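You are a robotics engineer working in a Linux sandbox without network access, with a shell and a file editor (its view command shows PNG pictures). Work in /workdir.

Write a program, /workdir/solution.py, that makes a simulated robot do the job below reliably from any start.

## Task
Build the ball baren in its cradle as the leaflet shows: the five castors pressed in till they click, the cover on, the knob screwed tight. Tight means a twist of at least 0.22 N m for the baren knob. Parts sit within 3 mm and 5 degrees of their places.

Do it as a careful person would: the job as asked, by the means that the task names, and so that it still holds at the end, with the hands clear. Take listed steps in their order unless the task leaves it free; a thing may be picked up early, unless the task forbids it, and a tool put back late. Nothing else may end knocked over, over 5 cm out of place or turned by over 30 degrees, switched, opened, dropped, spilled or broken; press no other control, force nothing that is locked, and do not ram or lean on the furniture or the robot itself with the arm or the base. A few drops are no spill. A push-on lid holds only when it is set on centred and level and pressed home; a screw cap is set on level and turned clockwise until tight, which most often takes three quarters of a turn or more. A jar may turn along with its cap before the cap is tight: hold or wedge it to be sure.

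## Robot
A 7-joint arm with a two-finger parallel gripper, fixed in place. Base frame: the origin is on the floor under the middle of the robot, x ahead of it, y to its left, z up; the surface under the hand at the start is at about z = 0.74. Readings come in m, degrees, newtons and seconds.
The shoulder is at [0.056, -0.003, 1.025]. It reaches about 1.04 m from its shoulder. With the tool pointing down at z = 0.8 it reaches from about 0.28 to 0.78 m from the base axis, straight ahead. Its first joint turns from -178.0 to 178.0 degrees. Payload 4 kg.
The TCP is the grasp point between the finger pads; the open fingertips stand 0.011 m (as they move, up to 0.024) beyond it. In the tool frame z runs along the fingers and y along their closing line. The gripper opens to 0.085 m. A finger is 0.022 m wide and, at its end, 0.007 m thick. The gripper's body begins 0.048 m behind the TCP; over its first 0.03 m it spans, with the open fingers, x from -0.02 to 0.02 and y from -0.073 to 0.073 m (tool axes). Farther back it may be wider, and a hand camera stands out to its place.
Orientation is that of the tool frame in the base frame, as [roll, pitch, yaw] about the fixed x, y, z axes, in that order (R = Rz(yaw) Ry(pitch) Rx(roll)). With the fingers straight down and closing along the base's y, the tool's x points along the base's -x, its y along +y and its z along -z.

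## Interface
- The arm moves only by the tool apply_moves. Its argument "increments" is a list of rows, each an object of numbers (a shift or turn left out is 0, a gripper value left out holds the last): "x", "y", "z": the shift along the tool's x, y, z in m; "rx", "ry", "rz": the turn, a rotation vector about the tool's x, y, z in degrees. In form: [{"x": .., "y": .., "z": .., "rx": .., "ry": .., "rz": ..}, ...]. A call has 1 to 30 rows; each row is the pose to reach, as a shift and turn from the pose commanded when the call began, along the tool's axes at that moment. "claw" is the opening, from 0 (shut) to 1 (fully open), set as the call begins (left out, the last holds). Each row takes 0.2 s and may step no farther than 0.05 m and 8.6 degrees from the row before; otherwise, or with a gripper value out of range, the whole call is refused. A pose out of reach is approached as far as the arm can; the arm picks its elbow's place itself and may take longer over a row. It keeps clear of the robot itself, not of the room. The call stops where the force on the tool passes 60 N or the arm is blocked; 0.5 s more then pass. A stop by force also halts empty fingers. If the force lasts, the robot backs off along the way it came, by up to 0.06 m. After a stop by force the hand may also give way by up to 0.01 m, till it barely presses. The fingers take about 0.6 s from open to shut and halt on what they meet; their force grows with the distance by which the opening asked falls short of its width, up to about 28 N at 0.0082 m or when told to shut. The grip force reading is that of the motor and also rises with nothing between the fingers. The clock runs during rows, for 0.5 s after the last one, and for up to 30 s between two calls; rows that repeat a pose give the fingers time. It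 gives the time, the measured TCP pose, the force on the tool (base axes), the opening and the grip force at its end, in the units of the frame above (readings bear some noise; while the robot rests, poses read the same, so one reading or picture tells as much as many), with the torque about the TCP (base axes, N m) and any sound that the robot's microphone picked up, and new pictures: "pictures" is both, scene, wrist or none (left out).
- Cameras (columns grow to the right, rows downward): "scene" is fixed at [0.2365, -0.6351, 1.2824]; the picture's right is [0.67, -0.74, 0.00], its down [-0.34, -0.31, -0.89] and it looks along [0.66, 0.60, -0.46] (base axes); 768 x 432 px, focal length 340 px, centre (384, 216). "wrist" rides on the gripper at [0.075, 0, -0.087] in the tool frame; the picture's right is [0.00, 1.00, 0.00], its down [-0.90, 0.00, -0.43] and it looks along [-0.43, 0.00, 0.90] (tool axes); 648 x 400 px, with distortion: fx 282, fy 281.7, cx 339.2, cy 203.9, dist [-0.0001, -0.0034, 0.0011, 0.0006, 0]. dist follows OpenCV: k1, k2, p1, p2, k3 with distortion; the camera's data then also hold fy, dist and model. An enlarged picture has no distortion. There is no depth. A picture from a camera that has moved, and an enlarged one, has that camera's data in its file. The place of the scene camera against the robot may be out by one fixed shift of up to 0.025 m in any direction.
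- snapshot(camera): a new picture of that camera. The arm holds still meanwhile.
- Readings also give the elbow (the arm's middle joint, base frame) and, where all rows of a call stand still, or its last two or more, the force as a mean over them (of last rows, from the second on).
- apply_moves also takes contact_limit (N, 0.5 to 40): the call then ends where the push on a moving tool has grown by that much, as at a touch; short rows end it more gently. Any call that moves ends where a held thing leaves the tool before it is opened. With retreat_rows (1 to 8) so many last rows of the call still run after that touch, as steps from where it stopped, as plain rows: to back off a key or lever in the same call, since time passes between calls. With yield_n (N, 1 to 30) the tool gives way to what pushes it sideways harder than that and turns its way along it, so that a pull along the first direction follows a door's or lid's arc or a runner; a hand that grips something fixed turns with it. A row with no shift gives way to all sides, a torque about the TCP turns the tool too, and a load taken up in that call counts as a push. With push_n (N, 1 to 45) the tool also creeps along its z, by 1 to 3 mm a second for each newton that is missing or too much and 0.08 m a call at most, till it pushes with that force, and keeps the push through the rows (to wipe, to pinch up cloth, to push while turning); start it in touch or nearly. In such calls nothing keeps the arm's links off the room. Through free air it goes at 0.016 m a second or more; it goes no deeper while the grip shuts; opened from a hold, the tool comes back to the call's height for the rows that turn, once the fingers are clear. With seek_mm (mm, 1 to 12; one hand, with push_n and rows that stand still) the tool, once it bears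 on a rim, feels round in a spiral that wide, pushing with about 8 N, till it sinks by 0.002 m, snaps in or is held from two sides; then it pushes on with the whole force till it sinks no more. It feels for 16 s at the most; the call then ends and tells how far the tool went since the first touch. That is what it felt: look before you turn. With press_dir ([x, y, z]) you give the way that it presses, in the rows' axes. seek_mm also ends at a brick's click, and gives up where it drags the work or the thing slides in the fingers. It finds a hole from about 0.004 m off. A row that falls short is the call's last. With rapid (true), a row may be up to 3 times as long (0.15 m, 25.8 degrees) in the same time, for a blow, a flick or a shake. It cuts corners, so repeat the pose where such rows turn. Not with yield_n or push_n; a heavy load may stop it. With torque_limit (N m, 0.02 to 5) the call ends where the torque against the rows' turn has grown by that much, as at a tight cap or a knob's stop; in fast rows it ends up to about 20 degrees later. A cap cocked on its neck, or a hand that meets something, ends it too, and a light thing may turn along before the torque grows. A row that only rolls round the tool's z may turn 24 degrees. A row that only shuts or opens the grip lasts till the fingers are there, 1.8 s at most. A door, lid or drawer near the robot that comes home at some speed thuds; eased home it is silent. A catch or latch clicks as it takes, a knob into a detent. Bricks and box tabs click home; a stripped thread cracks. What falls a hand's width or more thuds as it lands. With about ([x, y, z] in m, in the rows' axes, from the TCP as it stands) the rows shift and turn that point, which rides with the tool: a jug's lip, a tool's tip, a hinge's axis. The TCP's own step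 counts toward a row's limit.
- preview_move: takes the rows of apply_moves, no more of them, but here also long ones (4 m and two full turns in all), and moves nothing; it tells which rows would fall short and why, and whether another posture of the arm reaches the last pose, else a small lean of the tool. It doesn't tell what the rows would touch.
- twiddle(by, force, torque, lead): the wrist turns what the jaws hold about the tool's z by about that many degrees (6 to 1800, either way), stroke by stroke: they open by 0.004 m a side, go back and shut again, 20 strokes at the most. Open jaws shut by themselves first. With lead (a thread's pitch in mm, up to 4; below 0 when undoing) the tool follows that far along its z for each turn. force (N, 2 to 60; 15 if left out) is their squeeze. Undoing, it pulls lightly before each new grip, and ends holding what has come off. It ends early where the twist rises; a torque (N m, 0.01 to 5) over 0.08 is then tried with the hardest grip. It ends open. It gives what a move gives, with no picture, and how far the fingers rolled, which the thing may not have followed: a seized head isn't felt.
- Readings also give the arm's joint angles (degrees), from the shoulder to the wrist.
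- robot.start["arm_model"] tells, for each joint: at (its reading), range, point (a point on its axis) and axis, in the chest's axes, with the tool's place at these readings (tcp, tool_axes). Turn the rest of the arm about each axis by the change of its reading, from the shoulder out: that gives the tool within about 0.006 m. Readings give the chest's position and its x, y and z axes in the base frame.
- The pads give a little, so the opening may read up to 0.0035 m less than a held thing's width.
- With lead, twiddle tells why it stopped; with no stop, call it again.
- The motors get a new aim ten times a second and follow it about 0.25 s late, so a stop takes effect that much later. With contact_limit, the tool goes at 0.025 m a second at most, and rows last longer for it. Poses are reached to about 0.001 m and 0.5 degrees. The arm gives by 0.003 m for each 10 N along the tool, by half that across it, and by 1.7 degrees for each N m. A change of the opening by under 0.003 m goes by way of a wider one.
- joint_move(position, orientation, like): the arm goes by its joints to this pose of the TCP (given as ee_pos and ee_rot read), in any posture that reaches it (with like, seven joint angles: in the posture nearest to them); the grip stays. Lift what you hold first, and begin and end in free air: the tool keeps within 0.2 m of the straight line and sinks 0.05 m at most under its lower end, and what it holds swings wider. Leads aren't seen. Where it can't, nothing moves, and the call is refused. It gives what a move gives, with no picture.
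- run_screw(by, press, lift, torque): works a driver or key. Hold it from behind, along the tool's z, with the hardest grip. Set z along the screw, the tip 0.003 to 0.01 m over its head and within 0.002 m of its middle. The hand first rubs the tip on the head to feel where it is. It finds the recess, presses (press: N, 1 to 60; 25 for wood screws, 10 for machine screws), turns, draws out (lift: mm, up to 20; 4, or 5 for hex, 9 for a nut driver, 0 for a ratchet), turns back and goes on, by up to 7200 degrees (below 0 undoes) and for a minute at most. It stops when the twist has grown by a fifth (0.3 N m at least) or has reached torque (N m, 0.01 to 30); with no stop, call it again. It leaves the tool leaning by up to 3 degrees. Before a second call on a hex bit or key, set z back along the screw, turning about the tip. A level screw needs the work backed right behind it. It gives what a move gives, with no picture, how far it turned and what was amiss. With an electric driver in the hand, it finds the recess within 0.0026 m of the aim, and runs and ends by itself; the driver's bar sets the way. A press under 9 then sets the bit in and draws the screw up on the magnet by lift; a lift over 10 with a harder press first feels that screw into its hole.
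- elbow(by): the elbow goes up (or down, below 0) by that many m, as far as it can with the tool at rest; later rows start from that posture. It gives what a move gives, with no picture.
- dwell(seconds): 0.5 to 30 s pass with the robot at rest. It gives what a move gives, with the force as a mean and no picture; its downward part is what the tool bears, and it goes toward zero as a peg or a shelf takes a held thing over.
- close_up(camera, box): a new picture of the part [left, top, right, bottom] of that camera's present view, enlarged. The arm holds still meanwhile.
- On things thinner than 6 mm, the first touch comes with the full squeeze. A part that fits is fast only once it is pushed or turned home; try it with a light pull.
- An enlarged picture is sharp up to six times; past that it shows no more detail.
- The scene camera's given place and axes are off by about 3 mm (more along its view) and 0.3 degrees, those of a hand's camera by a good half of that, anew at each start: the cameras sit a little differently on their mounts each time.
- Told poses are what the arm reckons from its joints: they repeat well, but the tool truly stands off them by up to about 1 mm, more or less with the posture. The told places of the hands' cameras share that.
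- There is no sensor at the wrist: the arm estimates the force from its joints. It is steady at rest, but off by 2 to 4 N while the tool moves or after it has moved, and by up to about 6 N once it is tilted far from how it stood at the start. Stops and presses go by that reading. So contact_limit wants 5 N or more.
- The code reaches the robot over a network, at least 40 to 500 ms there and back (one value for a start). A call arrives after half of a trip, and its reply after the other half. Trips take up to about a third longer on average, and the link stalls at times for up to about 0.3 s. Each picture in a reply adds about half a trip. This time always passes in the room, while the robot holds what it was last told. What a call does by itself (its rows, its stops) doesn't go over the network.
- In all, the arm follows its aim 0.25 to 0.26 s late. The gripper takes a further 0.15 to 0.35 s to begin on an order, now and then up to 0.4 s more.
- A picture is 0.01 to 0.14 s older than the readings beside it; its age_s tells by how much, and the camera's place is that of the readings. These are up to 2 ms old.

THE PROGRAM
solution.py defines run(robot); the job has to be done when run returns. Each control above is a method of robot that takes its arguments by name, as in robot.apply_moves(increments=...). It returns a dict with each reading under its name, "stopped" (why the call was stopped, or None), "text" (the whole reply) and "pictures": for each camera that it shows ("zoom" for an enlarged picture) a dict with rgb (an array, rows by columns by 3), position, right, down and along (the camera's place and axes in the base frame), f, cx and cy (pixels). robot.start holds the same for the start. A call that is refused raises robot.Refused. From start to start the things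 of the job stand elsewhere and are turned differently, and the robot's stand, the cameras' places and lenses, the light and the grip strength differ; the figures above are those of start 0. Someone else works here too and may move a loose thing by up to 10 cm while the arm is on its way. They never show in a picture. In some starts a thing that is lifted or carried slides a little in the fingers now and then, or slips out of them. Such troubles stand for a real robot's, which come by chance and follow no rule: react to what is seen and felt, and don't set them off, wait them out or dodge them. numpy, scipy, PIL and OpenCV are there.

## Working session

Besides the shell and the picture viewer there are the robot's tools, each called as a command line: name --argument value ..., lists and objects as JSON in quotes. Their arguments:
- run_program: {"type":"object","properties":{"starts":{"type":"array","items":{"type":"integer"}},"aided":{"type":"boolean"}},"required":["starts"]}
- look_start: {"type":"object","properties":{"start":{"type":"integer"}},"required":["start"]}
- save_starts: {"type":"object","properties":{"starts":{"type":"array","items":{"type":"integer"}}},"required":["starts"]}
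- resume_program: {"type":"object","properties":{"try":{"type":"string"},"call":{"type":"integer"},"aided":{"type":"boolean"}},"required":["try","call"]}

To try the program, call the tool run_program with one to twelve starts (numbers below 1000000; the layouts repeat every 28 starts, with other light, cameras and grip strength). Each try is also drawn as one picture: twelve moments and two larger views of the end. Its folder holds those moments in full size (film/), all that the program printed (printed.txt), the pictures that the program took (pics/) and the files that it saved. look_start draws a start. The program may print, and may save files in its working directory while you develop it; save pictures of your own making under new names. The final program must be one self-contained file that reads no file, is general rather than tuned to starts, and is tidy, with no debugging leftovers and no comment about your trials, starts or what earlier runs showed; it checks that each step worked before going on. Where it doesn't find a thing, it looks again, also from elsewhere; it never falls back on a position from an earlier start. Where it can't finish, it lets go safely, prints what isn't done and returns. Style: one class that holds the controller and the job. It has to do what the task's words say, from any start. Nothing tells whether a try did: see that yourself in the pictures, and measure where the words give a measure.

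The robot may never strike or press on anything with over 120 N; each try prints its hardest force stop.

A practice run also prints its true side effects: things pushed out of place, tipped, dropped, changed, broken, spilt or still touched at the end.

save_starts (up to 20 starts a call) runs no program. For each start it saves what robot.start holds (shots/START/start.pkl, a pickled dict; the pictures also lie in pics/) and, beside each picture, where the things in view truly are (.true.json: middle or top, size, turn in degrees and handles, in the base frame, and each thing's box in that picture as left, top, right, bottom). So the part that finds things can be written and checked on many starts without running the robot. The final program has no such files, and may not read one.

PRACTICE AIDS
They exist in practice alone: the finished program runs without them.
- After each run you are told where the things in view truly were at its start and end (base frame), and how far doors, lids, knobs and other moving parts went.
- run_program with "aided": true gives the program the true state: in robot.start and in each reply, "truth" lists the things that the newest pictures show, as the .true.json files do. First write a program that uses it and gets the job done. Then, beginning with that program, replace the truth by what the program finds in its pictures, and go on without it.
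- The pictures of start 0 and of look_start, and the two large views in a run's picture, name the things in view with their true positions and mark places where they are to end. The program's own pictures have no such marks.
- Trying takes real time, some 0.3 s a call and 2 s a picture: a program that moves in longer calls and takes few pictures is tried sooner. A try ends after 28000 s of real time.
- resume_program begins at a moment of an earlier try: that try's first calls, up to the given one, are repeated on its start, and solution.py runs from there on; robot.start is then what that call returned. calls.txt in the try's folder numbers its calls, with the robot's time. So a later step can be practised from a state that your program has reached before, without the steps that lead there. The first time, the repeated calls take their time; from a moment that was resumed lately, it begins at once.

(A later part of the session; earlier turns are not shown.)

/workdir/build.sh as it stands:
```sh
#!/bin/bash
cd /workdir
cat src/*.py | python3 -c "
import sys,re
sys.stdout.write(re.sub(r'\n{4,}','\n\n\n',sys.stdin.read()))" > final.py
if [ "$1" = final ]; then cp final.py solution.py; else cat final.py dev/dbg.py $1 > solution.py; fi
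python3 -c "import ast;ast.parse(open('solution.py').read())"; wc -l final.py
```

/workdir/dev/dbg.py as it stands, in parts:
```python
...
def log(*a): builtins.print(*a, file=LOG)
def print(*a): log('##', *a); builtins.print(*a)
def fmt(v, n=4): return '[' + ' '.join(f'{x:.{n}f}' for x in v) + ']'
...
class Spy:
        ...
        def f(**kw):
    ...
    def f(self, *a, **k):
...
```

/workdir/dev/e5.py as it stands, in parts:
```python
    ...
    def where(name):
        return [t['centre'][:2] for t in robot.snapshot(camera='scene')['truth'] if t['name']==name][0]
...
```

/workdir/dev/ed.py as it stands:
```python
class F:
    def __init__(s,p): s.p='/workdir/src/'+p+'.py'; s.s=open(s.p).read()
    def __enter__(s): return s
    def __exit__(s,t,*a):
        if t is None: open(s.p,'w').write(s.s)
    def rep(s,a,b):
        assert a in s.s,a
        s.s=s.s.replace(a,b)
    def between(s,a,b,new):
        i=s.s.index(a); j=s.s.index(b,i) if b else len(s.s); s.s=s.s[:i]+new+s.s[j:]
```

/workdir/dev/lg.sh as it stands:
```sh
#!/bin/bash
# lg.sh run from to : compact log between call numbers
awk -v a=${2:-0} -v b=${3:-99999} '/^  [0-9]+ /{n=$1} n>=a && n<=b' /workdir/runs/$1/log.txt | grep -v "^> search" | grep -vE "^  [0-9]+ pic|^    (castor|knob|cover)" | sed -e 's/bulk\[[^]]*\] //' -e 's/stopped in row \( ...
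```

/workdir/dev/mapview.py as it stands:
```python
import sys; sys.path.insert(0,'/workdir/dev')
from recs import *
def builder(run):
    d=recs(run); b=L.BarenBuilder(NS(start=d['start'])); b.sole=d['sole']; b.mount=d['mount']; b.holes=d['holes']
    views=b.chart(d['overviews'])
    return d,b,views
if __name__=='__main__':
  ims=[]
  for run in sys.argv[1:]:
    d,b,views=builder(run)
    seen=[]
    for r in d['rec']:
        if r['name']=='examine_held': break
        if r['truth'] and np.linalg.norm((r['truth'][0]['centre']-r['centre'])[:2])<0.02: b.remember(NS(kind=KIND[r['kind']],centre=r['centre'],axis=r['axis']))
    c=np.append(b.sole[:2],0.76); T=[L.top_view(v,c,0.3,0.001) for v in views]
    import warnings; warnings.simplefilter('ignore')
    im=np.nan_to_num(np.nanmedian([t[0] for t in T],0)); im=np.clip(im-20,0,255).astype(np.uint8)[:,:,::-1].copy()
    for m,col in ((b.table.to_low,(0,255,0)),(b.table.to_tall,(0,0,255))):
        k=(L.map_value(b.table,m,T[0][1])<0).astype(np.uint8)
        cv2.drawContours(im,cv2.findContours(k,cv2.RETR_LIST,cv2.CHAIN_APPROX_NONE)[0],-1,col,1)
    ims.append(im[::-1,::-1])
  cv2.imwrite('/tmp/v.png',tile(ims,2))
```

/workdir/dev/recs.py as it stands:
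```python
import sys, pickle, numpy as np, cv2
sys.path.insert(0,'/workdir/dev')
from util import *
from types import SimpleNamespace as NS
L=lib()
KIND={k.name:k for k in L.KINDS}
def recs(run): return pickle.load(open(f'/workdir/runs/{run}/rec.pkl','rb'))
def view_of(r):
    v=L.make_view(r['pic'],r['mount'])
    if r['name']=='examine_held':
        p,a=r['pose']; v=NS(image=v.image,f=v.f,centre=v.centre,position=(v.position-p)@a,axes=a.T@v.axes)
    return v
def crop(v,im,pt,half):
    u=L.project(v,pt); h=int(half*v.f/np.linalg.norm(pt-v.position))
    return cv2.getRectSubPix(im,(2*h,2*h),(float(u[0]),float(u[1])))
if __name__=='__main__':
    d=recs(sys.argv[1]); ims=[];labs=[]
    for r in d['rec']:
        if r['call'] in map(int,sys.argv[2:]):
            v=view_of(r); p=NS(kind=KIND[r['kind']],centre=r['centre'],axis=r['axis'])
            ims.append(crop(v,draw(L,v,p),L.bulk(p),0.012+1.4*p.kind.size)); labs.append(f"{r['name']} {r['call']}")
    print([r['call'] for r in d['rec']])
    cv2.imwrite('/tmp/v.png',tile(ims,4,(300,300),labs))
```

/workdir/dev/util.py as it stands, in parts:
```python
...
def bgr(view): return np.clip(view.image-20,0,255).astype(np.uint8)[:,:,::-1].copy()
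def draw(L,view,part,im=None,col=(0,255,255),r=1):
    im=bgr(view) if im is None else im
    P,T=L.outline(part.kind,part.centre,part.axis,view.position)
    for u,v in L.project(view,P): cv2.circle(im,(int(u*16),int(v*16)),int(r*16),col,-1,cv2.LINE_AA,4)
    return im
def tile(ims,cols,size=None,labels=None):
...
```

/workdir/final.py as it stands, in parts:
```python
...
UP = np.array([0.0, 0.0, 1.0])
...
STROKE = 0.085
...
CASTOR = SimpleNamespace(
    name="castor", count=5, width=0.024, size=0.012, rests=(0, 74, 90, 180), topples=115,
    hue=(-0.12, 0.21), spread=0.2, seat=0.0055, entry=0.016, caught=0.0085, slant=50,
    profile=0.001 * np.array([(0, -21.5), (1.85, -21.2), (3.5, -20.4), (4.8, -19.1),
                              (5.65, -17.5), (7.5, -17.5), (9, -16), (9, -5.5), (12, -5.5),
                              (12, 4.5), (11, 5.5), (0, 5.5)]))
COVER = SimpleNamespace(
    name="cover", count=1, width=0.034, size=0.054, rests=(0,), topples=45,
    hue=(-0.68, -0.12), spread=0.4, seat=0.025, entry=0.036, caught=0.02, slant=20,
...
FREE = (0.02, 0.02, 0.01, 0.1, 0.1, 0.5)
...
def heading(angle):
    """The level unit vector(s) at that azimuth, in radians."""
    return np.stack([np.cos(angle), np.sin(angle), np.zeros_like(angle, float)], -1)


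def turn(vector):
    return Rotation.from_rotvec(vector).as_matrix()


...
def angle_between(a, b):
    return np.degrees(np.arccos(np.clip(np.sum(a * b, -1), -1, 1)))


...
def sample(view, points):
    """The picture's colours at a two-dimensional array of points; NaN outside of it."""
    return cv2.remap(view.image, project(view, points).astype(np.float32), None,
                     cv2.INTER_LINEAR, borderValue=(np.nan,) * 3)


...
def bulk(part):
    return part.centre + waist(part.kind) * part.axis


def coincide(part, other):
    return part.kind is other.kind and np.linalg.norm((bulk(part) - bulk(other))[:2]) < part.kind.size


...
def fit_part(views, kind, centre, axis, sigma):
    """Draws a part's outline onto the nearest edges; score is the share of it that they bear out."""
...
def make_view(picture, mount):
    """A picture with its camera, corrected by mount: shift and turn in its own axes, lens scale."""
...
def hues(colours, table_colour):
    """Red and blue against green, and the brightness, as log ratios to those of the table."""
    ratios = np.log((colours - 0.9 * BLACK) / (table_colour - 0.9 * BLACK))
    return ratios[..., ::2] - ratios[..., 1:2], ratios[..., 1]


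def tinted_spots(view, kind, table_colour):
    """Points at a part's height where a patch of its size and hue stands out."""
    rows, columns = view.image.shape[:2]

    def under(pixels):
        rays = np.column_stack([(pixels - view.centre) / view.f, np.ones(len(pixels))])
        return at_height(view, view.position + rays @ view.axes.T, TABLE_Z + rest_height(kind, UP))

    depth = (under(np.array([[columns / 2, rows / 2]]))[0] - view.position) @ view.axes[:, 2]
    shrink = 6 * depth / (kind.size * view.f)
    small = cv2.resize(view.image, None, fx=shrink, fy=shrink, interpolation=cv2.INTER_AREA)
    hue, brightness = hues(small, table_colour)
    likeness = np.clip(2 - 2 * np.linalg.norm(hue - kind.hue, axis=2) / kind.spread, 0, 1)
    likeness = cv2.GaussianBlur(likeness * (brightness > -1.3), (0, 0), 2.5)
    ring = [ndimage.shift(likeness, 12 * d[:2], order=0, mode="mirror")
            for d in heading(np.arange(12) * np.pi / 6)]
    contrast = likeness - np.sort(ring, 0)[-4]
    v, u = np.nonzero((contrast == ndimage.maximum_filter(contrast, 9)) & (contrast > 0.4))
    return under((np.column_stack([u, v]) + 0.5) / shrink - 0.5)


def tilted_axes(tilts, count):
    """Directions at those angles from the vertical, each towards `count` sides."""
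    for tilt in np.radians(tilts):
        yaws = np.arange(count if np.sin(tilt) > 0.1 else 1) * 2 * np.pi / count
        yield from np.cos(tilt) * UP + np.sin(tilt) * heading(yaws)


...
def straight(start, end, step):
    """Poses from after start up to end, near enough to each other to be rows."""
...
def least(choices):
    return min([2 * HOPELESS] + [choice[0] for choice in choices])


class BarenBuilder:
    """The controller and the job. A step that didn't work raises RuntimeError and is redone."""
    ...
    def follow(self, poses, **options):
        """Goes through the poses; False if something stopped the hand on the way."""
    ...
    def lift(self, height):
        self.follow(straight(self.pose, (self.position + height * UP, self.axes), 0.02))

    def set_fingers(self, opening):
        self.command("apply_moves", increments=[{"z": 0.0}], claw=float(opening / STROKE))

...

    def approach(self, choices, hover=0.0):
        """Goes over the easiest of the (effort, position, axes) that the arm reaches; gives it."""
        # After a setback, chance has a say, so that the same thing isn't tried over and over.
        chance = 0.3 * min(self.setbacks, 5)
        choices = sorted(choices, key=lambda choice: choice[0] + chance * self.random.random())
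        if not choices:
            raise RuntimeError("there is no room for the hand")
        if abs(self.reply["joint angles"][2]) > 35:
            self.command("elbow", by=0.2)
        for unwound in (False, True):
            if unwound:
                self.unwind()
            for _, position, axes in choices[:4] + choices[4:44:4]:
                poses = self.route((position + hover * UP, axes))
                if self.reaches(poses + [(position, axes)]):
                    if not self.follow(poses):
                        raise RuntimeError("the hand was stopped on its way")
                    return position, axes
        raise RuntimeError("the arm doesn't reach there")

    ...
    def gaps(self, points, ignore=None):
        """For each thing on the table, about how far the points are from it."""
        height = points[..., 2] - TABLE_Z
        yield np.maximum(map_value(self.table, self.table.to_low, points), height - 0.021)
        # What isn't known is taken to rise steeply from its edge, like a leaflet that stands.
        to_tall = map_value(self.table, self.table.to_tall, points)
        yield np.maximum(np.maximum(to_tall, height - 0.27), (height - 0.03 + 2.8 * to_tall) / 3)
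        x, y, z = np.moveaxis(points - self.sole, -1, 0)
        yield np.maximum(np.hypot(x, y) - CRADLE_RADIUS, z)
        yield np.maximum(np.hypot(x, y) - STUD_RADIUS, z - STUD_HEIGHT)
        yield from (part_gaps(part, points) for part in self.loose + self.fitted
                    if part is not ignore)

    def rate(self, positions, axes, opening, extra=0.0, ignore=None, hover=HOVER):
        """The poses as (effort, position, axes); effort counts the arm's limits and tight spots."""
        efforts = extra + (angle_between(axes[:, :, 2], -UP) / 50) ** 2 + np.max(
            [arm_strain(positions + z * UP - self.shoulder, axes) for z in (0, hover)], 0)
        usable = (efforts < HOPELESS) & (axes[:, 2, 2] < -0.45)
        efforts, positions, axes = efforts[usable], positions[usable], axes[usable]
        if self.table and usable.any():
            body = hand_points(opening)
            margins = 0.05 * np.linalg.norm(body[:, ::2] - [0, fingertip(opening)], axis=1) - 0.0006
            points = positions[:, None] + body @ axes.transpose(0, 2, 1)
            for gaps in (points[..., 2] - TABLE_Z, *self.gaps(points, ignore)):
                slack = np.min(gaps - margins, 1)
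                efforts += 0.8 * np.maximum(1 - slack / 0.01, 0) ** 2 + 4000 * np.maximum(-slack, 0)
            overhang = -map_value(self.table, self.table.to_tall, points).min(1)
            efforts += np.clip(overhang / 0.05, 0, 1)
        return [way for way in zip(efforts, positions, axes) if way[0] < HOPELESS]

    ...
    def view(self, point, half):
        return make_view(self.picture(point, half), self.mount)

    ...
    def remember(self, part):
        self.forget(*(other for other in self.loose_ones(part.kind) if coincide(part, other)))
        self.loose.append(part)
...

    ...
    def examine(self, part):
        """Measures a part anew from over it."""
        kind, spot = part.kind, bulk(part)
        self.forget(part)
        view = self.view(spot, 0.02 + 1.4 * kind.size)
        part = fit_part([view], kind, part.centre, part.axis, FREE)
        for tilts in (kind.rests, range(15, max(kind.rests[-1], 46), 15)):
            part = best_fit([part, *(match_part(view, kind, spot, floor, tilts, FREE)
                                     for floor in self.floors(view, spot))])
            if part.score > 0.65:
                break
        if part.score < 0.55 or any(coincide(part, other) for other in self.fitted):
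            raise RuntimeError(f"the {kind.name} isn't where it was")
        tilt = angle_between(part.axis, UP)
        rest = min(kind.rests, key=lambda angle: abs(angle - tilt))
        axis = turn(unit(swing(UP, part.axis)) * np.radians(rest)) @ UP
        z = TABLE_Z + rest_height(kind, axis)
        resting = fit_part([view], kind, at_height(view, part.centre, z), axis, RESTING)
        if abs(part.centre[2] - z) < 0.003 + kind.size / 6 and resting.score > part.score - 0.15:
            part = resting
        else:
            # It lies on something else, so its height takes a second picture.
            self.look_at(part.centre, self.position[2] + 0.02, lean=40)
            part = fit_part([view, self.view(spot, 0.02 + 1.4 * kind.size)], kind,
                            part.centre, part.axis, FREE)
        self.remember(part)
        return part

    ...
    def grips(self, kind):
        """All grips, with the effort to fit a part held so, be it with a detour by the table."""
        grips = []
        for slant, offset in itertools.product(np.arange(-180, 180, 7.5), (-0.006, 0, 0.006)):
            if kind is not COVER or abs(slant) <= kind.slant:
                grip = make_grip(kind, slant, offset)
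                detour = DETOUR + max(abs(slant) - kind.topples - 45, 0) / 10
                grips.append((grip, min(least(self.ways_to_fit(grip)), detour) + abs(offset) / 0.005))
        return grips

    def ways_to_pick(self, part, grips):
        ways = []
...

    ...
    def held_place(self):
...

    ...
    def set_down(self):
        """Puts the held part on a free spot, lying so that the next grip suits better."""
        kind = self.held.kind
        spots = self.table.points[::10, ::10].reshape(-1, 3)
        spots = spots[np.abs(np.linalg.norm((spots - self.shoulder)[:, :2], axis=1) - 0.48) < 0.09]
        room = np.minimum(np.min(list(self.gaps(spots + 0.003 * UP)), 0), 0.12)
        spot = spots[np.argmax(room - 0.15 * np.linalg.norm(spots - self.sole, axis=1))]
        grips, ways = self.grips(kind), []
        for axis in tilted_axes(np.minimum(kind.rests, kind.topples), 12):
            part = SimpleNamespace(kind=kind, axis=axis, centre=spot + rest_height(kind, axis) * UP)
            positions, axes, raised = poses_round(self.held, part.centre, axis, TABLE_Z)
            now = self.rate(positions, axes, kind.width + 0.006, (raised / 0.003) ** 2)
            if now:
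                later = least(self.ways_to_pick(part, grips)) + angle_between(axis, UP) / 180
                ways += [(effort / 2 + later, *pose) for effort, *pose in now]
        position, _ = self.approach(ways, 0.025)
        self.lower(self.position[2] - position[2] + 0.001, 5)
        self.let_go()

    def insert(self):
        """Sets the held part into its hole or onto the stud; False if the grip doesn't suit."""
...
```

run_program --starts '[16,33,34,35,37,41,46,47,49,50,52,55]' --aided true

```text
start 16: the program ran to its end; ended at 326 s after 214 calls; force stops 0; side effects: none; picture: runs/017_start16/film.png
truly, at the start (base frame, m): baren cover middle [0.599, 0.371, 0.751], turned -134.0 degrees; ball castor middle [0.475, 0.723, 0.754], turned -104.0 degrees; ball castor middle [0.426, 0.567, 0.754], turned 74.0 degrees; ball castor middle [0.331, 0.469, 0.754], turned -40.0 degrees; ball castor middle [0.409, 0.411, 0.754], turned -118.0 degrees; ball castor middle [0.257, 0.73, 0.754], turned 3.0 degrees; baren knob middle [0.541, 0.183, 0.756], turned -72.0 degrees; baren sole middle [0.495, 0.495, 0.784], turned -45.0 degrees
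truly, at the end (base frame, m): 
Trying again: the fingers didn't get the castor squarely.
Trying again: the castor lies otherwise than was thought.
Trying again: the castor lies otherwise than was thought.
Trying again: the castor needs another grip.
Trying again: there is no room for the hand.
Trying again: there is no room for the hand.
Trying again: there is no room for the hand.
Trying again: there is no room for the hand.
Trying again: there is no room for the hand.
Trying again: there is no room for the hand.
Trying again: there is no room for the hand.
Trying again: there is no room for the hand.
Trying again: there is no room for the hand.
Trying again: there is no room for the hand.
Trying again: there is no room for the hand.
Trying again: there is no room for the hand.
Trying again: there is no room for the hand.
Trying again: there is no room for the hand.
Trying again: there is no room for the hand.
Trying again: there is no room for the hand.
Trying again: there is no room for the hand.
Trying again: there is no room for the hand.
Trying again: there is no room for the hand.
Trying again: there is no room for the hand.
Trying again: there is no room for the hand.
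Not done, still to be fitted: 2 castor(s), 1 cover(s), 1 knob(s).

start 33: the program ran to its end; ended at 620 s after 287 calls; force stops 0; side effects: none; picture: runs/017_start33/film.png
truly, at the start (base frame, m): baren cover middle [0.671, 0.247, 0.751], turned 139.0 degrees; ball castor middle [0.267, 0.537, 0.754], turned 24.0 degrees; ball castor middle [0.638, 0.483, 0.754], turned 113.0 degrees; ball castor middle [0.538, 0.472, 0.754], turned -133.0 degrees; ball castor middle [0.436, 0.552, 0.754], turned 148.0 degrees; ball castor middle [0.636, 0.421, 0.754], turned 131.0 degrees; baren knob middle [0.444, 0.261, 0.756], turned 160.0 degrees; diamond pattern ring middle [0.244, 0.605, 0.748], turned -31.0 degrees; striped ring middle [0.184, 0.665, 0.748], turned -51.0 degrees; roller arbor middle [0.149, 0.785, 0.847], turned -45.0 degrees; ribbed ring middle [0.301, 0.661, 0.748], turned -57.0 degrees; end disc middle [0.24, 0.721, 0.745], turned -45.0 degrees
truly, at the end (base frame, m): baren cover middle [0.563, 0.35, 0.788], turned 145.0 degrees; baren knob middle [0.562, 0.35, 0.816], turned 130.0 degrees; baren sole middle [0.566, 0.353, 0.784], turned -46.0 degrees; baren leaflet middle [0.717, 0.599, 0.873], turned -47.0 degrees
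The baren is built and its knob is tight.

start 34: the program ran to its end; ended at 620 s after 293 calls; force stops 0; side effects: none; picture: runs/017_start34/film.png
truly, at the start (base frame, m): baren cover middle [0.633, 0.26, 0.751], turned 170.0 degrees; ball castor middle [0.247, 0.48, 0.754], turned 119.0 degrees; ball castor middle [0.511, 0.508, 0.754], turned -5.0 degrees; ball castor middle [0.562, 0.544, 0.754], turned 178.0 degrees; ball castor middle [0.194, 0.452, 0.754], turned -162.0 degrees; ball castor middle [0.487, 0.605, 0.754], turned -81.0 degrees; baren knob middle [0.563, 0.035, 0.756], turned -60.0 degrees; diamond pattern ring middle [0.209, 0.64, 0.748], turned -31.0 degrees
truly, at the end (base frame, m): baren cover middle [0.527, 0.386, 0.788], turned -175.0 degrees; baren knob middle [0.527, 0.385, 0.816], turned -62.0 degrees; baren sole middle [0.53, 0.389, 0.784], turned -46.0 degrees; baren leaflet middle [0.658, 0.686, 0.873], turned -36.0 degrees
The baren is built and its knob is tight.

start 35: the program ran to its end; ended at 711 s after 309 calls; force stops 0; side effects: none; picture: runs/017_start35/film.png
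truly, at the start (base frame, m): baren cover middle [0.418, -0.304, 0.751], turned 176.0 degrees; ball castor middle [0.612, 0.003, 0.754], turned -48.0 degrees; ball castor middle [0.355, -0.01, 0.754], turned 150.0 degrees; ball castor middle [0.664, 0.108, 0.754], turned 121.0 degrees; ball castor middle [0.359, -0.117, 0.754], turned -116.0 degrees; ball castor middle [0.422, -0.13, 0.754], turned -18.0 degrees; baren knob middle [0.377, -0.417, 0.756], turned 173.0 degrees; orange t-shirt middle [0.375, -0.606, 0.772], its own corners (two of the hem, then the upper outer ends) [[0.407, -0.627, 0.741], [0.407, -0.608, 0.743], [0.359, -0.515, 0.741], [0.439, -0.667, 0.746]], the middle of its top edge [0.264, -0.64, 0.744], 21% lying open
truly, at the end (base frame, m): baren cover middle [0.545, -0.15, 0.788], turned -167.0 degrees; baren knob middle [0.545, -0.15, 0.816], turned -175.0 degrees; baren sole middle [0.55, -0.15, 0.784], turned -91.0 degrees
Trying again: the castor slipped out of the fingers.
The baren is built and its knob is tight.

start 37: the program ran to its end; ended at 608 s after 296 calls; force stops 0; side effects: none; picture: runs/017_start37/film.png
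truly, at the start (base frame, m): baren cover middle [0.364, -0.18, 0.751], turned -86.0 degrees; ball castor middle [0.51, 0.271, 0.754], turned 79.0 degrees; ball castor middle [0.632, 0.109, 0.754], turned -147.0 degrees; ball castor middle [0.711, 0.204, 0.754], turned 105.0 degrees; ball castor middle [0.365, 0.115, 0.754], turned -58.0 degrees; ball castor middle [0.631, 0.197, 0.754], turned 150.0 degrees; baren knob middle [0.513, -0.172, 0.756], turned -25.0 degrees; diamond pattern ring middle [0.5, 0.355, 0.748], turned -76.0 degrees; striped ring middle [0.5, 0.44, 0.748], turned -96.0 degrees; ribbed ring middle [0.58, 0.355, 0.748], turned -102.0 degrees; roller arbor middle [0.56, 0.55, 0.847], turned -90.0 degrees; roller handle middle [0.645, 0.395, 0.77], turned 90.0 degrees; end disc middle [0.58, 0.44, 0.745], turned -90.0 degrees
truly, at the end (base frame, m): baren cover middle [0.545, -0.05, 0.788], turned -63.0 degrees; baren knob middle [0.545, -0.05, 0.816], turned -35.0 degrees; baren sole middle [0.55, -0.05, 0.784], turned -91.0 degrees; baren leaflet middle [0.78, -0.055, 0.873], turned -88.0 degrees
The baren is built and its knob is tight.

start 41: the program ran to its end; ended at 577 s after 273 calls; force stops 0; side effects: none; picture: runs/017_start41/film.png
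truly, at the start (base frame, m): baren cover middle [0.675, 0.313, 0.751], turned 73.0 degrees; ball castor middle [0.388, 0.625, 0.754], turned -150.0 degrees; ball castor middle [0.457, 0.625, 0.754], turned -171.0 degrees; ball castor middle [0.412, 0.307, 0.754], turned -27.0 degrees; ball castor middle [0.339, 0.46, 0.754], turned -34.0 degrees; ball castor middle [0.2, 0.468, 0.754], turned -162.0 degrees; baren knob middle [0.604, 0.198, 0.756], turned -74.0 degrees; diamond pattern ring middle [0.209, 0.64, 0.748], turned -31.0 degrees; striped ring middle [0.148, 0.7, 0.748], turned -51.0 degrees; ribbed ring middle [0.265, 0.697, 0.748], turned -57.0 degrees
truly, at the end (base frame, m): baren cover middle [0.527, 0.385, 0.788], turned 81.0 degrees; baren knob middle [0.527, 0.385, 0.816], turned -73.0 degrees; baren sole middle [0.53, 0.389, 0.784], turned -46.0 degrees; baren leaflet middle [0.719, 0.577, 0.873], turned -43.0 degrees
The baren is built and its knob is tight.

start 46: the program ran to its end; ended at 955 s after 445 calls; force stops 0; side effects: none; picture: runs/017_start46/film.png
truly, at the start (base frame, m): baren cover middle [0.445, 0.239, 0.751], turned 103.0 degrees; ball castor middle [0.481, 0.57, 0.754], turned -47.0 degrees; ball castor middle [0.277, 0.388, 0.754], turned -171.0 degrees; ball castor middle [0.284, 0.317, 0.754], turned -176.0 degrees; ball castor middle [0.194, 0.345, 0.754], turned 133.0 degrees; ball castor middle [0.357, 0.357, 0.754], turned -48.0 degrees; baren knob middle [0.646, 0.204, 0.756], turned -158.0 degrees; orange t-shirt middle [0.729, -0.058, 0.772], its own corners (two of the hem, then the upper outer ends) [[0.767, -0.05, 0.741], [0.754, -0.036, 0.743], [0.654, -0.004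, 0.741], [0.818, -0.056, 0.746]], the middle of its top edge [0.674, -0.16, 0.744], 21% lying open
truly, at the end (base frame, m): baren cover middle [0.527, 0.385, 0.788], turned 113.0 degrees; baren knob middle [0.527, 0.385, 0.816], turned -161.0 degrees; baren sole middle [0.53, 0.389, 0.784], turned -46.0 degrees
Trying again: the fingers didn't get the castor squarely.
Trying again: the castor slipped out of the fingers.
Trying again: the castor needs another grip.
Trying again: the castor slipped out of the fingers.
Trying again: the castor needs another grip.
Trying again: the castor slipped out of the fingers.
Trying again: the castor needs another grip.
Trying again: the castor isn't where it was.
Trying again: the castor slipped out of the fingers.
The baren is built and its knob is tight.

start 47: the program ran to its end; ended at 634 s after 281 calls; force stops 0; side effects: none; picture: runs/017_start47/film.png
truly, at the start (base frame, m): baren cover middle [0.626, -0.374, 0.751], turned -53.0 degrees; ball castor middle [0.344, -0.049, 0.754], turned 44.0 degrees; ball castor middle [0.696, -0.142, 0.754], turned -50.0 degrees; ball castor middle [0.637, -0.003, 0.754], turned 134.0 degrees; ball castor middle [0.359, -0.149, 0.754], turned 162.0 degrees; ball castor middle [0.554, -0.109, 0.754], turned -152.0 degrees; baren knob middle [0.43, -0.456, 0.756], turned -178.0 degrees; orange t-shirt middle [0.375, -0.656, 0.772], its own corners (two of the hem, then the upper outer ends) [[0.407, -0.678, 0.741], [0.407, -0.658, 0.743], [0.359, -0.566, 0.741], [0.439, -0.718, 0.746]], the middle of its top edge [0.264, -0.69, 0.744], 21% lying open
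truly, at the end (base frame, m): baren cover middle [0.545, -0.201, 0.788], turned -39.0 degrees; baren knob middle [0.545, -0.2, 0.816], turned -175.0 degrees; baren sole middle [0.55, -0.2, 0.784], turned -91.0 degrees; baren leaflet middle [0.86, -0.143, 0.873], turned -92.0 degrees
The baren is built and its knob is tight.

start 49: the program ran to its end; ended at 661 s after 293 calls; force stops 0; side effects: none; picture: runs/017_start49/film.png
truly, at the start (base frame, m): baren cover middle [0.448, -0.257, 0.751], turned -178.0 degrees; ball castor middle [0.696, 0.042, 0.754], turned 27.0 degrees; ball castor middle [0.472, -0.144, 0.754], turned -115.0 degrees; ball castor middle [0.436, 0.044, 0.754], turned -165.0 degrees; ball castor middle [0.457, 0.197, 0.754], turned 128.0 degrees; ball castor middle [0.336, 0.025, 0.754], turned -35.0 degrees; baren knob middle [0.352, -0.372, 0.756], turned 19.0 degrees; orange t-shirt middle [0.425, -0.606, 0.772], its own corners (two of the hem, then the upper outer ends) [[0.457, -0.628, 0.741], [0.457, -0.608, 0.743], [0.409, -0.516, 0.741], [0.489, -0.668, 0.746]], the middle of its top edge [0.314, -0.64, 0.744], 21% lying open
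truly, at the end (base frame, m): baren cover middle [0.595, -0.151, 0.788], turned -167.0 degrees; baren knob middle [0.595, -0.15, 0.816], turned 33.0 degrees; baren sole middle [0.6, -0.15, 0.784], turned -91.0 degrees; baren leaflet middle [0.868, -0.128, 0.873], turned -79.0 degrees
The baren is built and its knob is tight.

start 50: the program ran to its end; ended at 734 s after 374 calls; force stops 0; side effects: none; picture: runs/017_start50/film.png
truly, at the start (base frame, m): baren cover middle [0.535, 0.18, 0.751], turned 37.0 degrees; ball castor middle [0.364, 0.277, 0.754], turned 142.0 degrees; ball castor middle [0.186, 0.543, 0.754], turned 122.0 degrees; ball castor middle [0.555, 0.535, 0.754], turned -165.0 degrees; ball castor middle [0.389, 0.388, 0.754], turned -130.0 degrees; ball castor middle [0.307, 0.328, 0.754], turned -147.0 degrees; baren knob middle [0.5, 0.052, 0.756], turned -113.0 degrees; orange t-shirt middle [0.729, -0.058, 0.772], its own corners (two of the hem, then the upper outer ends) [[0.767, -0.05, 0.741], [0.754, -0.036, 0.743], [0.654, -0.004, 0.741], [0.818, -0.056, 0.746]], the middle of its top edge [0.674, -0.16, 0.744], 21% lying open; baren sole middle [0.53, 0.389, 0.784], turned -45.0 degrees
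truly, at the end (base frame, m): baren cover middle [0.527, 0.385, 0.788], turned 57.0 degrees; baren knob middle [0.527, 0.385, 0.816], turned -100.0 degrees; baren sole middle [0.53, 0.389, 0.784], turned -46.0 degrees; baren leaflet middle [0.737, 0.609, 0.873], turned -34.0 degrees
Trying again: the fingers didn't get the castor squarely.
Trying again: the castor slipped out of the fingers.
Trying again: the castor needs another grip.
Trying again: the castor lies otherwise than was thought.
Trying again: the castor slipped out of the fingers.
The baren is built and its knob is tight.

start 52: the program ran to its end; ended at 588 s after 286 calls; force stops 0; side effects: none; picture: runs/017_start52/film.png
truly, at the start (base frame, m): baren cover middle [0.639, -0.164, 0.751], turned 178.0 degrees; ball castor middle [0.453, 0.14, 0.754], turned -77.0 degrees; ball castor middle [0.684, 0.123, 0.754], turned 140.0 degrees; ball castor middle [0.505, 0.288, 0.754], turned -99.0 degrees; ball castor middle [0.728, 0.053, 0.754], turned -48.0 degrees; ball castor middle [0.351, 0.116, 0.754], turned -115.0 degrees; baren knob middle [0.508, -0.173, 0.756], turned 96.0 degrees; baren sole middle [0.6, 0.0, 0.784], turned -90.0 degrees; baren leaflet middle [0.916, 0.019, 0.873], turned -103.0 degrees
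truly, at the end (base frame, m): baren cover middle [0.594, 0.0, 0.788], turned -163.0 degrees; baren knob middle [0.595, 0.0, 0.816], turned 89.0 degrees; baren sole middle [0.6, 0.0, 0.784], turned -91.0 degrees; baren leaflet middle [0.916, 0.019, 0.873], turned -103.0 degrees
The baren is built and its knob is tight.

start 55: the program ran to its end; ended at 691 s after 345 calls; force stops 0; side effects: none; picture: runs/017_start55/film.png
truly, at the start (base frame, m): baren cover middle [0.454, -0.197, 0.751], turned 69.0 degrees; ball castor middle [0.669, 0.061, 0.754], turned -61.0 degrees; ball castor middle [0.482, 0.049, 0.754], turned 142.0 degrees; ball castor middle [0.597, 0.195, 0.754], turned 5.0 degrees; ball castor middle [0.48, -0.014, 0.754], turned 79.0 degrees; ball castor middle [0.678, -0.038, 0.754], turned 155.0 degrees; baren knob middle [0.615, -0.396, 0.756], turned -73.0 degrees; diamond pattern ring middle [0.55, 0.255, 0.748], turned -76.0 degrees; striped ring middle [0.55, 0.34, 0.748], turned -96.0 degrees; ribbed ring middle [0.63, 0.255, 0.748], turned -102.0 degrees; end disc middle [0.63, 0.34, 0.745], turned -90.0 degrees; roller handle middle [0.695, 0.295, 0.77], turned 90.0 degrees; roller arbor middle [0.61, 0.45, 0.847], turned -90.0 degrees; baren sole middle [0.6, -0.15, 0.784], turned -90.0 degrees
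truly, at the end (base frame, m): baren cover middle [0.595, -0.149, 0.788], turned 72.0 degrees; baren knob middle [0.595, -0.15, 0.816], turned -77.0 degrees; baren sole middle [0.6, -0.15, 0.784], turned -91.0 degrees; baren leaflet middle [0.842, -0.141, 0.873], turned -100.0 degrees
Trying again: the castor slipped out of the fingers.
Trying again: the fingers met something on their way to the castor.
Trying again: the castor had to be drawn into the open.
The baren is built and its knob is tight.
```

```bash
cd /workdir; W=150 dev/lg.sh 017_start16 185 220 | uniq | grep -v "no room\|set_down" | head -30; n=$(grep -B3 -m1 "fingers met" runs/017_start55/log.txt | grep -oE "^  [0-9]+" | tail -1); W=150 dev/lg.sh 017_start55 $((n-17)) $((n+2))
```

```text
  186 8 t269.3 p[0.4857 0.4366 0.8829] F[1 2 -1] Mz-0.14 o0.0846 j[43 35 -4 96 5 24 -3] 
   truth [0.486, 0.454, 0.764] 0 tool [-0.0395 -0.0120 0.1129]
   -> castor c[0.5471 0.5027 0.7975] a[-0.93 -0.17 0.34] s0.54
## Trying again: the castor lies otherwise than was thought.
> pick castor call 187
  188 1 claw=1.0 t271.6 p[0.4857 0.4368 0.8824] F[1 1 -0] Mz-0.06 o0.0846 j[43 35 -4 96 5 24 -3] 
  190 9 t274.3 p[0.5360 0.5008 0.8838] F[-0 2 -1] Mz-0.18 o0.0846 j[72 48 28 78 4 34 -49] 
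> examine castor c[0.5471 0.5027 0.7975] a[-0.93 -0.17 0.34] s0.54 call 190
  193 9 t279.1 p[0.4547 0.4056 0.9049] F[1 2 -0] Mz-0.11 o0.0846 j[42 27 -4 109 7 14 -6] 
   truth [0.474, 0.526, 0.764] 0 tool [0.0159 -0.0692 0.1723]
   -> castor c[0.5471 0.5039 0.7353] a[-0.99 -0.15 0.04] s0.50
## Trying again: the castor lies otherwise than was thought.
> pick castor call 194
  195 1 claw=1.0 t281.1 p[0.4549 0.4055 0.9044] F[2 2 0] Mz-0.09 o0.0846 j[42 28 -5 109 7 14 -6] 
  197 6 t283.2 p[0.3717 0.4383 0.8353] F[1 1 -0] Mz0.02 o0.0846 j[47 40 -11 93 9 41 2] 
> examine castor c[0.3734 0.4409 0.7455] a[-0.00 0.00 -1.00] s0.87 call 197
   truth [0.374, 0.442, 0.754] 180 tool [-0.0063 0.0003 0.0812]
   -> castor c[0.3734 0.4410 0.7455] a[-0.00 -0.00 -1.00] s0.83
  199 1 claw=0.38 t285.8 p[0.3718 0.4383 0.8358] F[0 1 -0] Mz-0.06 o0.0324 j[47 40 -11 93 9 41 2] 
  200 2 t286.8 p[0.3724 0.4392 0.8062] F[1 1 -1] Mz-0.21 o0.0324 j[47 42 -10 94 10 37 2] 
  201 14 conta=8 t290.2 p[0.3722 0.4389 0.7669] F[1 2 -2] Mz-0.03 o0.0324 j[48 46 -9 95 10 32 2] 
  202 1 claw=0.18 t292.0 p[0.3722 0.4389 0.7669] F[1 2 -2] Mz-0.01 o0.0242 j[48 46 -9 95 10 32 2] 
  203 3 t293.2 p[0.3731 0.4391 0.8071] F[1 2 -2] Mz-0.1 o0.0242 j[47 42 -11 94 10 38 2] 
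> insert call 203
## Trying again: the castor needs another grip.
  204 3 t294.4 p[0.3725 0.4389 0.8475] F[1 1 -2] Mz-0.08 o0.0242 j[46 39 -12 92 9 43 3] 
  205 3 t296.1 p[0.3728 0.4382 0.8869] F[1 2 -2] Mz0.04 o0.0242 j[46 36 -12 89 8 49 3] 
  206 22 conta=6 t312.7 p[0.3726 0.4387 0.8210] F[0 2 -0] Mz-0.1 o0.0242 j[47 41 -11 93 10 40 2] 
  207 22 conta=6 t317.5 p[0.3733 0.4380 0.7671] F[0 1 -1] Mz-0.08 o0.0242 j[48 46 -10 95 11 32 1] STOP21 
  208 1 claw=0.35 t319.1 p[0.3734 0.4380 0.7671] F[0 2 -3] Mz-0.09 o0.0304 j[48 46 -10 95 11 32 1] 
  189 1 t280.7 p[0.5652 -0.1700 0.8119] F[-1 0 -0] Mz0.13 o0.024 j[-20 44 -2 86 2 49 37] 
  190 1 t281.6 p[0.5656 -0.1711 0.8120] F[-1 1 -2] Mz0.15 o0.024 j[-20 44 -2 86 2 50 37] 
  191 15 conta=7 t285.5 p[0.5655 -0.1713 0.7929] F[-1 1 -2] Mz0.15 o0.024 j[-20 46 -2 87 2 47 37] heard: snap | STOP15 
  192 1 claw=0.35 t286.9 p[0.5658 -0.1710 0.7928] F[-2 0 0] Mz0.11 o0.0296 j[-20 46 -2 86 2 47 38] 
  193 2 t287.9 p[0.5660 -0.1710 0.8233] F[-0 -0 -2] Mz0.01 o0.0296 j[-20 44 -2 85 2 51 38] 
> press    call 193
  194 1 claw=0.0 t289.1 p[0.5662 -0.1710 0.8224] F[-1 0 -1] Mz0.06 o0.0 j[-20 44 -2 85 2 51 38] 
  196 3 t290.5 p[0.5649 -0.1713 0.8240] F[-0 0 -1] Mz0.08 o0.0 j[-20 44 -2 85 2 51 38] 
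  197 19 conta=6 t294.9 p[0.5652 -0.1716 0.8013] F[-0 2 0] Mz0.11 o0.0 j[-20 46 -2 86 2 48 38] STOP19 
  198 14 conta=14 t297.0 p[0.5651 -0.1716 0.8013] F[-1 1 1] Mz0.09 o0.0 j[-20 45 -2 86 2 48 37] STOP7 
   excess -0.0
  199 2 t298.0 p[0.5653 -0.1716 0.8314] F[0 1 -2] Mz-0.04 o0.0 j[-20 43 -2 85 2 52 37] 
> pick castor call 199
  200 1 claw=1.0 t300.3 p[0.5650 -0.1717 0.8312] F[0 1 -2] Mz-0.02 o0.0852 j[-20 43 -2 85 2 52 37] 
  202 18 t304.6 p[0.5030 0.0644 0.8439] F[-0 1 -0] Mz0.05 o0.0852 j[34 27 23 132 -24 -5 -44] 
> examine castor c[0.5110 0.0675 0.7520] a[0.66 -0.75 -0.00] s0.91 call 202
   truth [0.505, 0.073, 0.752] 90 tool [-0.0389 0.0248 0.0800]
   -> castor c[0.5112 0.0677 0.7520] a[0.66 -0.75 -0.00] s0.89
  204 1 claw=0.38 t307.2 p[0.5032 0.0644 0.8438] F[-1 0 -1] Mz0.07 o0.0316 j[34 27 23 132 -24 -5 -44] 
  205 2 t308.2 p[0.5046 0.0648 0.8142] F[-1 0 2] Mz0.22 o0.0316 j[29 32 16 133 -23 -12 -46] 
  206 14 conta=8 t311.7 p[0.5040 0.0649 0.7771] F[-2 0 7] Mz0.12 o0.032 j[24 38 10 134 -21 -20 -50] 
## Trying again: the fingers met something on their way to the castor.
  207 3 t312.9 p[0.5046 0.0652 0.8150] F[-0 0 0] Mz0.1 o0.0316 j[30 32 17 133 -24 -11 -46] 
> pick castor call 207
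  208 1 claw=1.0 t315.3 p[0.5046 0.0649 0.8146] F[-1 0 -0] Mz0.16 o0.0852 j[30 32 17 133 -24 -11 -46] 
```

```bash
cd /workdir && W=150 dev/lg.sh 017_start16 150 186 | grep -E "^##|^>|->|truth"; python3 dev/mapview.py 017_start55; cp /tmp/v.png /tmp/v1.png; python3 - <<'EOF'
import sys; sys.path.insert(0,'/workdir/dev')
from recs import *
ims=[cv2.imread('/tmp/v1.png')[150:550,0:400]]
for r in recs('017_start55')['rec']:
    if r['call']==203: ims.append(bgr(view_of(r))[:,124:524]); print(r['pose'])
for r in recs('017_start16')['rec']:
    if r['call']==187: v=view_of(r); ims.append(draw(L,v,NS(kind=L.CASTOR,centre=r['centre'],axis=r['axis']))[:,124:524])
cv2.imwrite('/tmp/v.png',tile(ims,3))
EOF
```

```text
> press    call 152
> pick castor call 158
> examine castor c[0.4245 0.5664 0.7615] a[0.00 0.00 1.00] s0.88 call 161
   truth [0.426, 0.567, 0.754] 0 tool [-0.0203 0.0018 0.0938]
   -> castor c[0.4248 0.5667 0.7615] a[0.00 -0.00 1.00] s0.82
> insert call 167
> examine_held call 169
   truth [0.486, 0.453, 0.793] 1 tool [-0.0026 0.0011 0.0289]
> press    call 174
> pick castor call 180
> examine castor c[0.5492 0.4971 0.7732] a[0.99 0.16 0.05] s0.52 call 183
(array([0.503 , 0.0644, 0.8439]), array([[ 0.50914386, -0.7061925 ,  0.4920007 ],
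       [-0.7810251 , -0.61927229, -0.08063264],
       [ 0.36162457, -0.34321128, -0.86685275]]))
```

View /tmp/v.png

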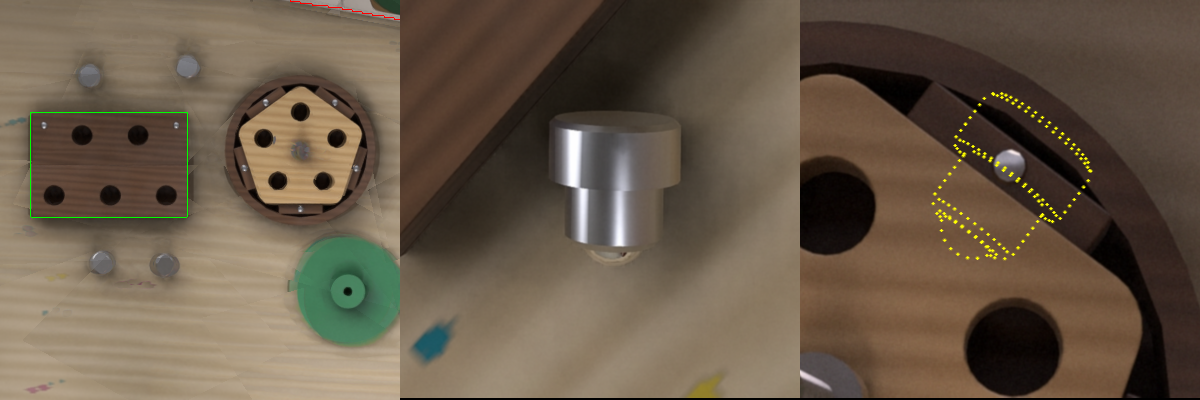

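```bash
cd /workdir && W=150 dev/lg.sh 017_start55 60 260 | grep -E "^##|^> pick|^> draw|->|left the"; cat > /tmp/k7.py <<'EOF'
import sys,glob; sys.path.insert(0,'/workdir/dev')
from recs import *
import warnings; warnings.simplefilter('ignore')
rng=np.random.default_rng(0)
def tint(v,p,tc):
    pts=L.bulk(p)+0.75*p.kind.size*np.sqrt(np.linspace(0.1,1,4))[:,None,None]*L.heading(np.arange(16)*np.pi/8)@v.axes.T
    h,b=L.hues(L.sample(v,pts),tc)
    return np.nanmean(np.clip(2-2*np.linalg.norm(h-p.kind.hue,axis=2)/p.kind.spread,0,1)), np.nanmean(h[...,1]-h[...,0]>0.08)
T={};Fa=[]
for run in sorted(glob.glob('runs/01[67]_*')):
    d=recs(run[5:]); views=[L.make_view(p,d['mount']) for p in d['overviews']]
    ring=d['sole']-0.026*L.UP+0.105*L.heading(np.arange(0,6.28,0.02))
    tc=np.nanmedian([L.sample(v,ring[None]) for v in views],(0,1,2))
    for r in d['rec']:
        if not r['truth']: continue
        v=L.make_view(r['pic'],r['mount']); k=KIND[r['kind']]
        if r['name']=='examine':
            p=L.fit_part([v],k,r['centre'],r['axis'],L.FREE)
            if np.linalg.norm((L.bulk(p)-r['truth'][0]['centre'])[:2])<0.004: T.setdefault((k.name,r['truth'][0]['tilt']//45),[]).append((p.score,*tint(v,p,tc)))
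            elif np.linalg.norm((L.bulk(p)-r['truth'][0]['centre'])[:2])>0.04 and k is L.CASTOR: print(run,r['call'],round(p.score,2),np.round(tint(v,p,tc),2))
for k,x in T.items(): x=np.array(x); print(k,len(x),np.sort(x,0)[:3].T.round(2).tolist(),np.median(x,0).round(2))
EOF
python3 /tmp/k7.py
```

```text
   -> knob c[0.6155 -0.3947 0.7570] a[-0.00 0.00 1.00] s0.93
   -> cover c[0.4550 -0.1961 0.7540] a[-0.00 0.00 1.00] s0.98
   -> castor c[0.4810 -0.0129 0.7615] a[-0.00 0.00 1.00] s0.91
   -> castor c[0.5977 0.1960 0.7615] a[0.00 0.00 1.00] s0.93
   -> castor c[0.6695 0.0617 0.7615] a[0.00 0.00 1.00] s0.91
   -> castor c[0.4834 0.0501 0.7615] a[-0.00 0.00 1.00] s0.87
   -> castor c[0.6791 -0.0367 0.7615] a[0.00 -0.00 1.00] s0.92
> pick castor call 87
   -> castor c[0.6696 0.0613 0.7615] a[-0.00 0.00 1.00] s0.86
> pick castor call 109
   -> castor c[0.4833 0.0501 0.7615] a[-0.00 -0.00 1.00] s0.76
  120 22 t161.3 p[0.5517 -0.0402 0.8219] F[-1 -1 0] Mz-0.03 o0.0145 j[2 40 11 95 -10 46 -19] stopped in row 12: the held thing left the tool
## Trying again: the castor slipped out of the fingers.
   -> castor c[0.5110 0.0675 0.7520] a[0.66 -0.75 -0.00] s0.91
> pick castor call 128
   -> castor c[0.4812 -0.0127 0.7615] a[-0.00 -0.00 1.00] s0.75
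> pick castor call 152
   -> castor c[0.6792 -0.0366 0.7615] a[-0.00 -0.00 1.00] s0.90
> pick castor call 176
   -> castor c[0.5978 0.1965 0.7615] a[-0.00 -0.00 1.00] s0.80
> pick castor call 199
   -> castor c[0.5112 0.0677 0.7520] a[0.66 -0.75 -0.00] s0.89
## Trying again: the fingers met something on their way to the castor.
> pick castor call 207
   -> castor c[0.5107 0.0675 0.7520] a[0.65 -0.76 0.00] s0.90
> draw_out castor c[0.5107 0.0675 0.7520] a[0.65 -0.76 0.00] s0.90 call 211
## Trying again: the castor had to be drawn into the open.
   -> castor c[0.4656 0.0776 0.7531] a[0.75 -0.60 0.27] s0.85
> pick castor call 228
   -> castor c[0.4657 0.0771 0.7531] a[0.75 -0.60 0.27] s0.83
> pick cover call 253
   -> cover c[0.4552 -0.1962 0.7540] a[-0.00 0.00 1.00] s0.96
runs/017_start16 92 0.48 [0.06 0.06]
runs/017_start16 187 0.54 [0.08 0.08]
runs/017_start16 194 0.5 [0. 0.]
('knob', 0) 51 [[0.72, 0.94, 0.94], [0.69, 0.75, 0.75], [0.0, 0.0, 0.0]] [0.98 0.87 0.  ]
('cover', 0) 49 [[0.95, 0.95, 0.96], [0.72, 0.8, 0.83], [0.98, 1.0, 1.0]] [0.97 1.   1.  ]
('castor', 0) 230 [[0.56, 0.59, 0.61], [0.81, 0.81, 0.81], [0.81, 0.81, 0.81]] [0.9 1.  1. ]
('castor', 2) 20 [[0.63, 0.79, 0.8], [0.34, 0.36, 0.37], [0.36, 0.44, 0.44]] [0.87 0.8  0.87]
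('castor', 1) 26 [[0.32, 0.48, 0.59], [0.12, 0.15, 0.17], [0.17, 0.2, 0.2]] [0.86 0.63 0.76]
('castor', 4) 12 [[0.79, 0.81, 0.83], [0.49, 0.55, 0.57], [0.59, 0.69, 0.7]] [0.89 0.69 0.8 ]
('knob', 4) 6 [[0.9, 0.91, 0.92], [0.77, 0.79, 0.8], [0.0, 0.0, 0.0]] [0.93 0.81 0.  ]
```

```bash
cd /workdir && cat > /tmp/e11.py <<'EOF'
import sys; sys.path.insert(0,'dev')
from ed import F
with F('a_head') as f:
    f.rep("topples=45","topples=0")
with F('d_parts') as f:
    f.rep('''def tinted_spots(''','''def likeness(colours, kind, table_colour):
    """From 0 to 1, how well colours suit that kind of part."""
    hue, brightness = hues(colours, table_colour)
    suits = np.clip(2 - 2 * np.linalg.norm(hue - kind.hue, axis=-1) / kind.spread, 0, 1)
    return np.nan_to_num(suits) * np.where(brightness > -1.3, 1, 0.3)


def is_there(view, part, table_colour):
    """Whether a fitted part is borne out by the edges and by the colour within them."""
    rings = np.arange(0.3, 0.8, 0.15)[:, None, None] * heading(np.arange(16) * np.pi / 8)
    colours = sample(view, bulk(part) + part.kind.size * rings @ view.axes.T)
    return part.score > 0.55 and np.mean(likeness(colours, part.kind, table_colour)) > 0.2


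def tinted_spots(''')
    f.between("    hue, brightness = hues(small", "    v, u = np.nonzero", '''    tint = cv2.GaussianBlur(likeness(small, kind, table_colour), (0, 0), 2.5)
    ring = [ndimage.shift(tint, 12 * d[:2], order=0, mode="mirror")
            for d in heading(np.arange(12) * np.pi / 6)]
    contrast = tint - np.sort(ring, 0)[-4]
''')
with F('g_job') as f:
    f.rep("height - 0.021)","height - 0.023)")
    f.rep("axis=1) - 0.0006","axis=1) - 0.0002")
    f.rep("kind.topples - 45, 0) / 10","kind.topples - 40, 0) / 4")
    f.rep("""        if part.score < 0.55 or any(coincide(part, other) for other in self.fitted):
            raise RuntimeError(f"the {kind.name} isn't where it was")
""","""        self.confirm(view, part)
""")
    f.rep("""                            part.centre, part.axis, FREE)
        self.remember(part)
        return part
""","""                            part.centre, part.axis, FREE)
            self.confirm(view, part)
        self.remember(part)
        return part

    def confirm(self, view, part):
        if (not is_there(view, part, self.table_colour)
                or any(coincide(part, other) for other in self.fitted)):
            raise RuntimeError(f"the {part.kind.name} isn't where it was")
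""")
    f.rep("""        spot = spots[np.argmax(room - 0.15""","""        room += 0.03 * self.chance(len(spots))
        spot = spots[np.argmax(room - 0.15""")
    f.rep("""        # After a setback, chance has a say, so that the same thing isn't tried over and over.
        chance = 0.3 * min(self.setbacks, 5)
        choices = sorted(choices, key=lambda choice: choice[0] + chance * self.random.random())
""","""        choices = sorted(choices, key=lambda choice: choice[0] + self.chance())
""")
    f.rep("    def approach(self",'''    def chance(self, count=None):
        """Grows with the setbacks; added to efforts, so that one way isn't tried over and over."""
        return 0.3 * min(self.setbacks, 5) * self.random.random(count)

    def approach(self''')
    f.rep("tilted_axes(np.minimum(kind.rests, kind.topples), 12)","tilted_axes({*kind.rests, kind.topples}, 12)")
    f.rep("""                later = least(self.ways_to_pick(part, grips)) + angle_between(axis, UP) / 180
""","""                tilt = angle_between(axis, UP)
                later = least(self.ways_to_pick(part, grips))
                later += tilt / 180 + max(tilt - kind.topples, 0) / 10
""")
EOF
python3 /tmp/e11.py
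cat > dev/stress.py <<'EOF'

# deliberate drops over the assembly and the rack, to exercise the recovery
_held = BarenBuilder.examine_held
RNG = None; DROPS = {}
def dropping(self):
    global RNG
    RNG = RNG or np.random.default_rng(int(abs(self.sole[0] * 1e7)) % 100000)
    k = self.held.kind
    if DROPS.get(k.name, 0) < dict(castor=3, cover=1, knob=1)[k.name] and RNG.random() < dict(castor=0.55, cover=0.9, knob=0.9)[k.name]:
        DROPS[k.name] = DROPS.get(k.name, 0) + 1
        target = self.sole + heading(RNG.uniform(0, 6.28)) * RNG.uniform(0.01, 0.085)
        if k is CASTOR and RNG.random() < 0.3:
            c = self.table.points[self.table.to_low < -0.01]; target = c[RNG.integers(len(c))]
        self.lift(0.02)
        self.follow(straight(self.pose, (self.position + (target - self.held_place()) * [1, 1, 0], turn(RNG.normal(0, 0.12, 3)) @ self.axes), 0.03))
        log('## DROP', k.name, fmt(self.held_place() - self.sole))
        self.held = None; self.last_seen[k.name] = self.position
        self.set_fingers(STROKE)
        raise RuntimeError('drop')
    return _held(self)
BarenBuilder.examine_held = dropping
def print(*a):
    log('##', *a)
    if not a[0].startswith('Trying'): builtins.print(*a)
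EOF
./build.sh dev/stress.py
```

```text
1221 final.py
```

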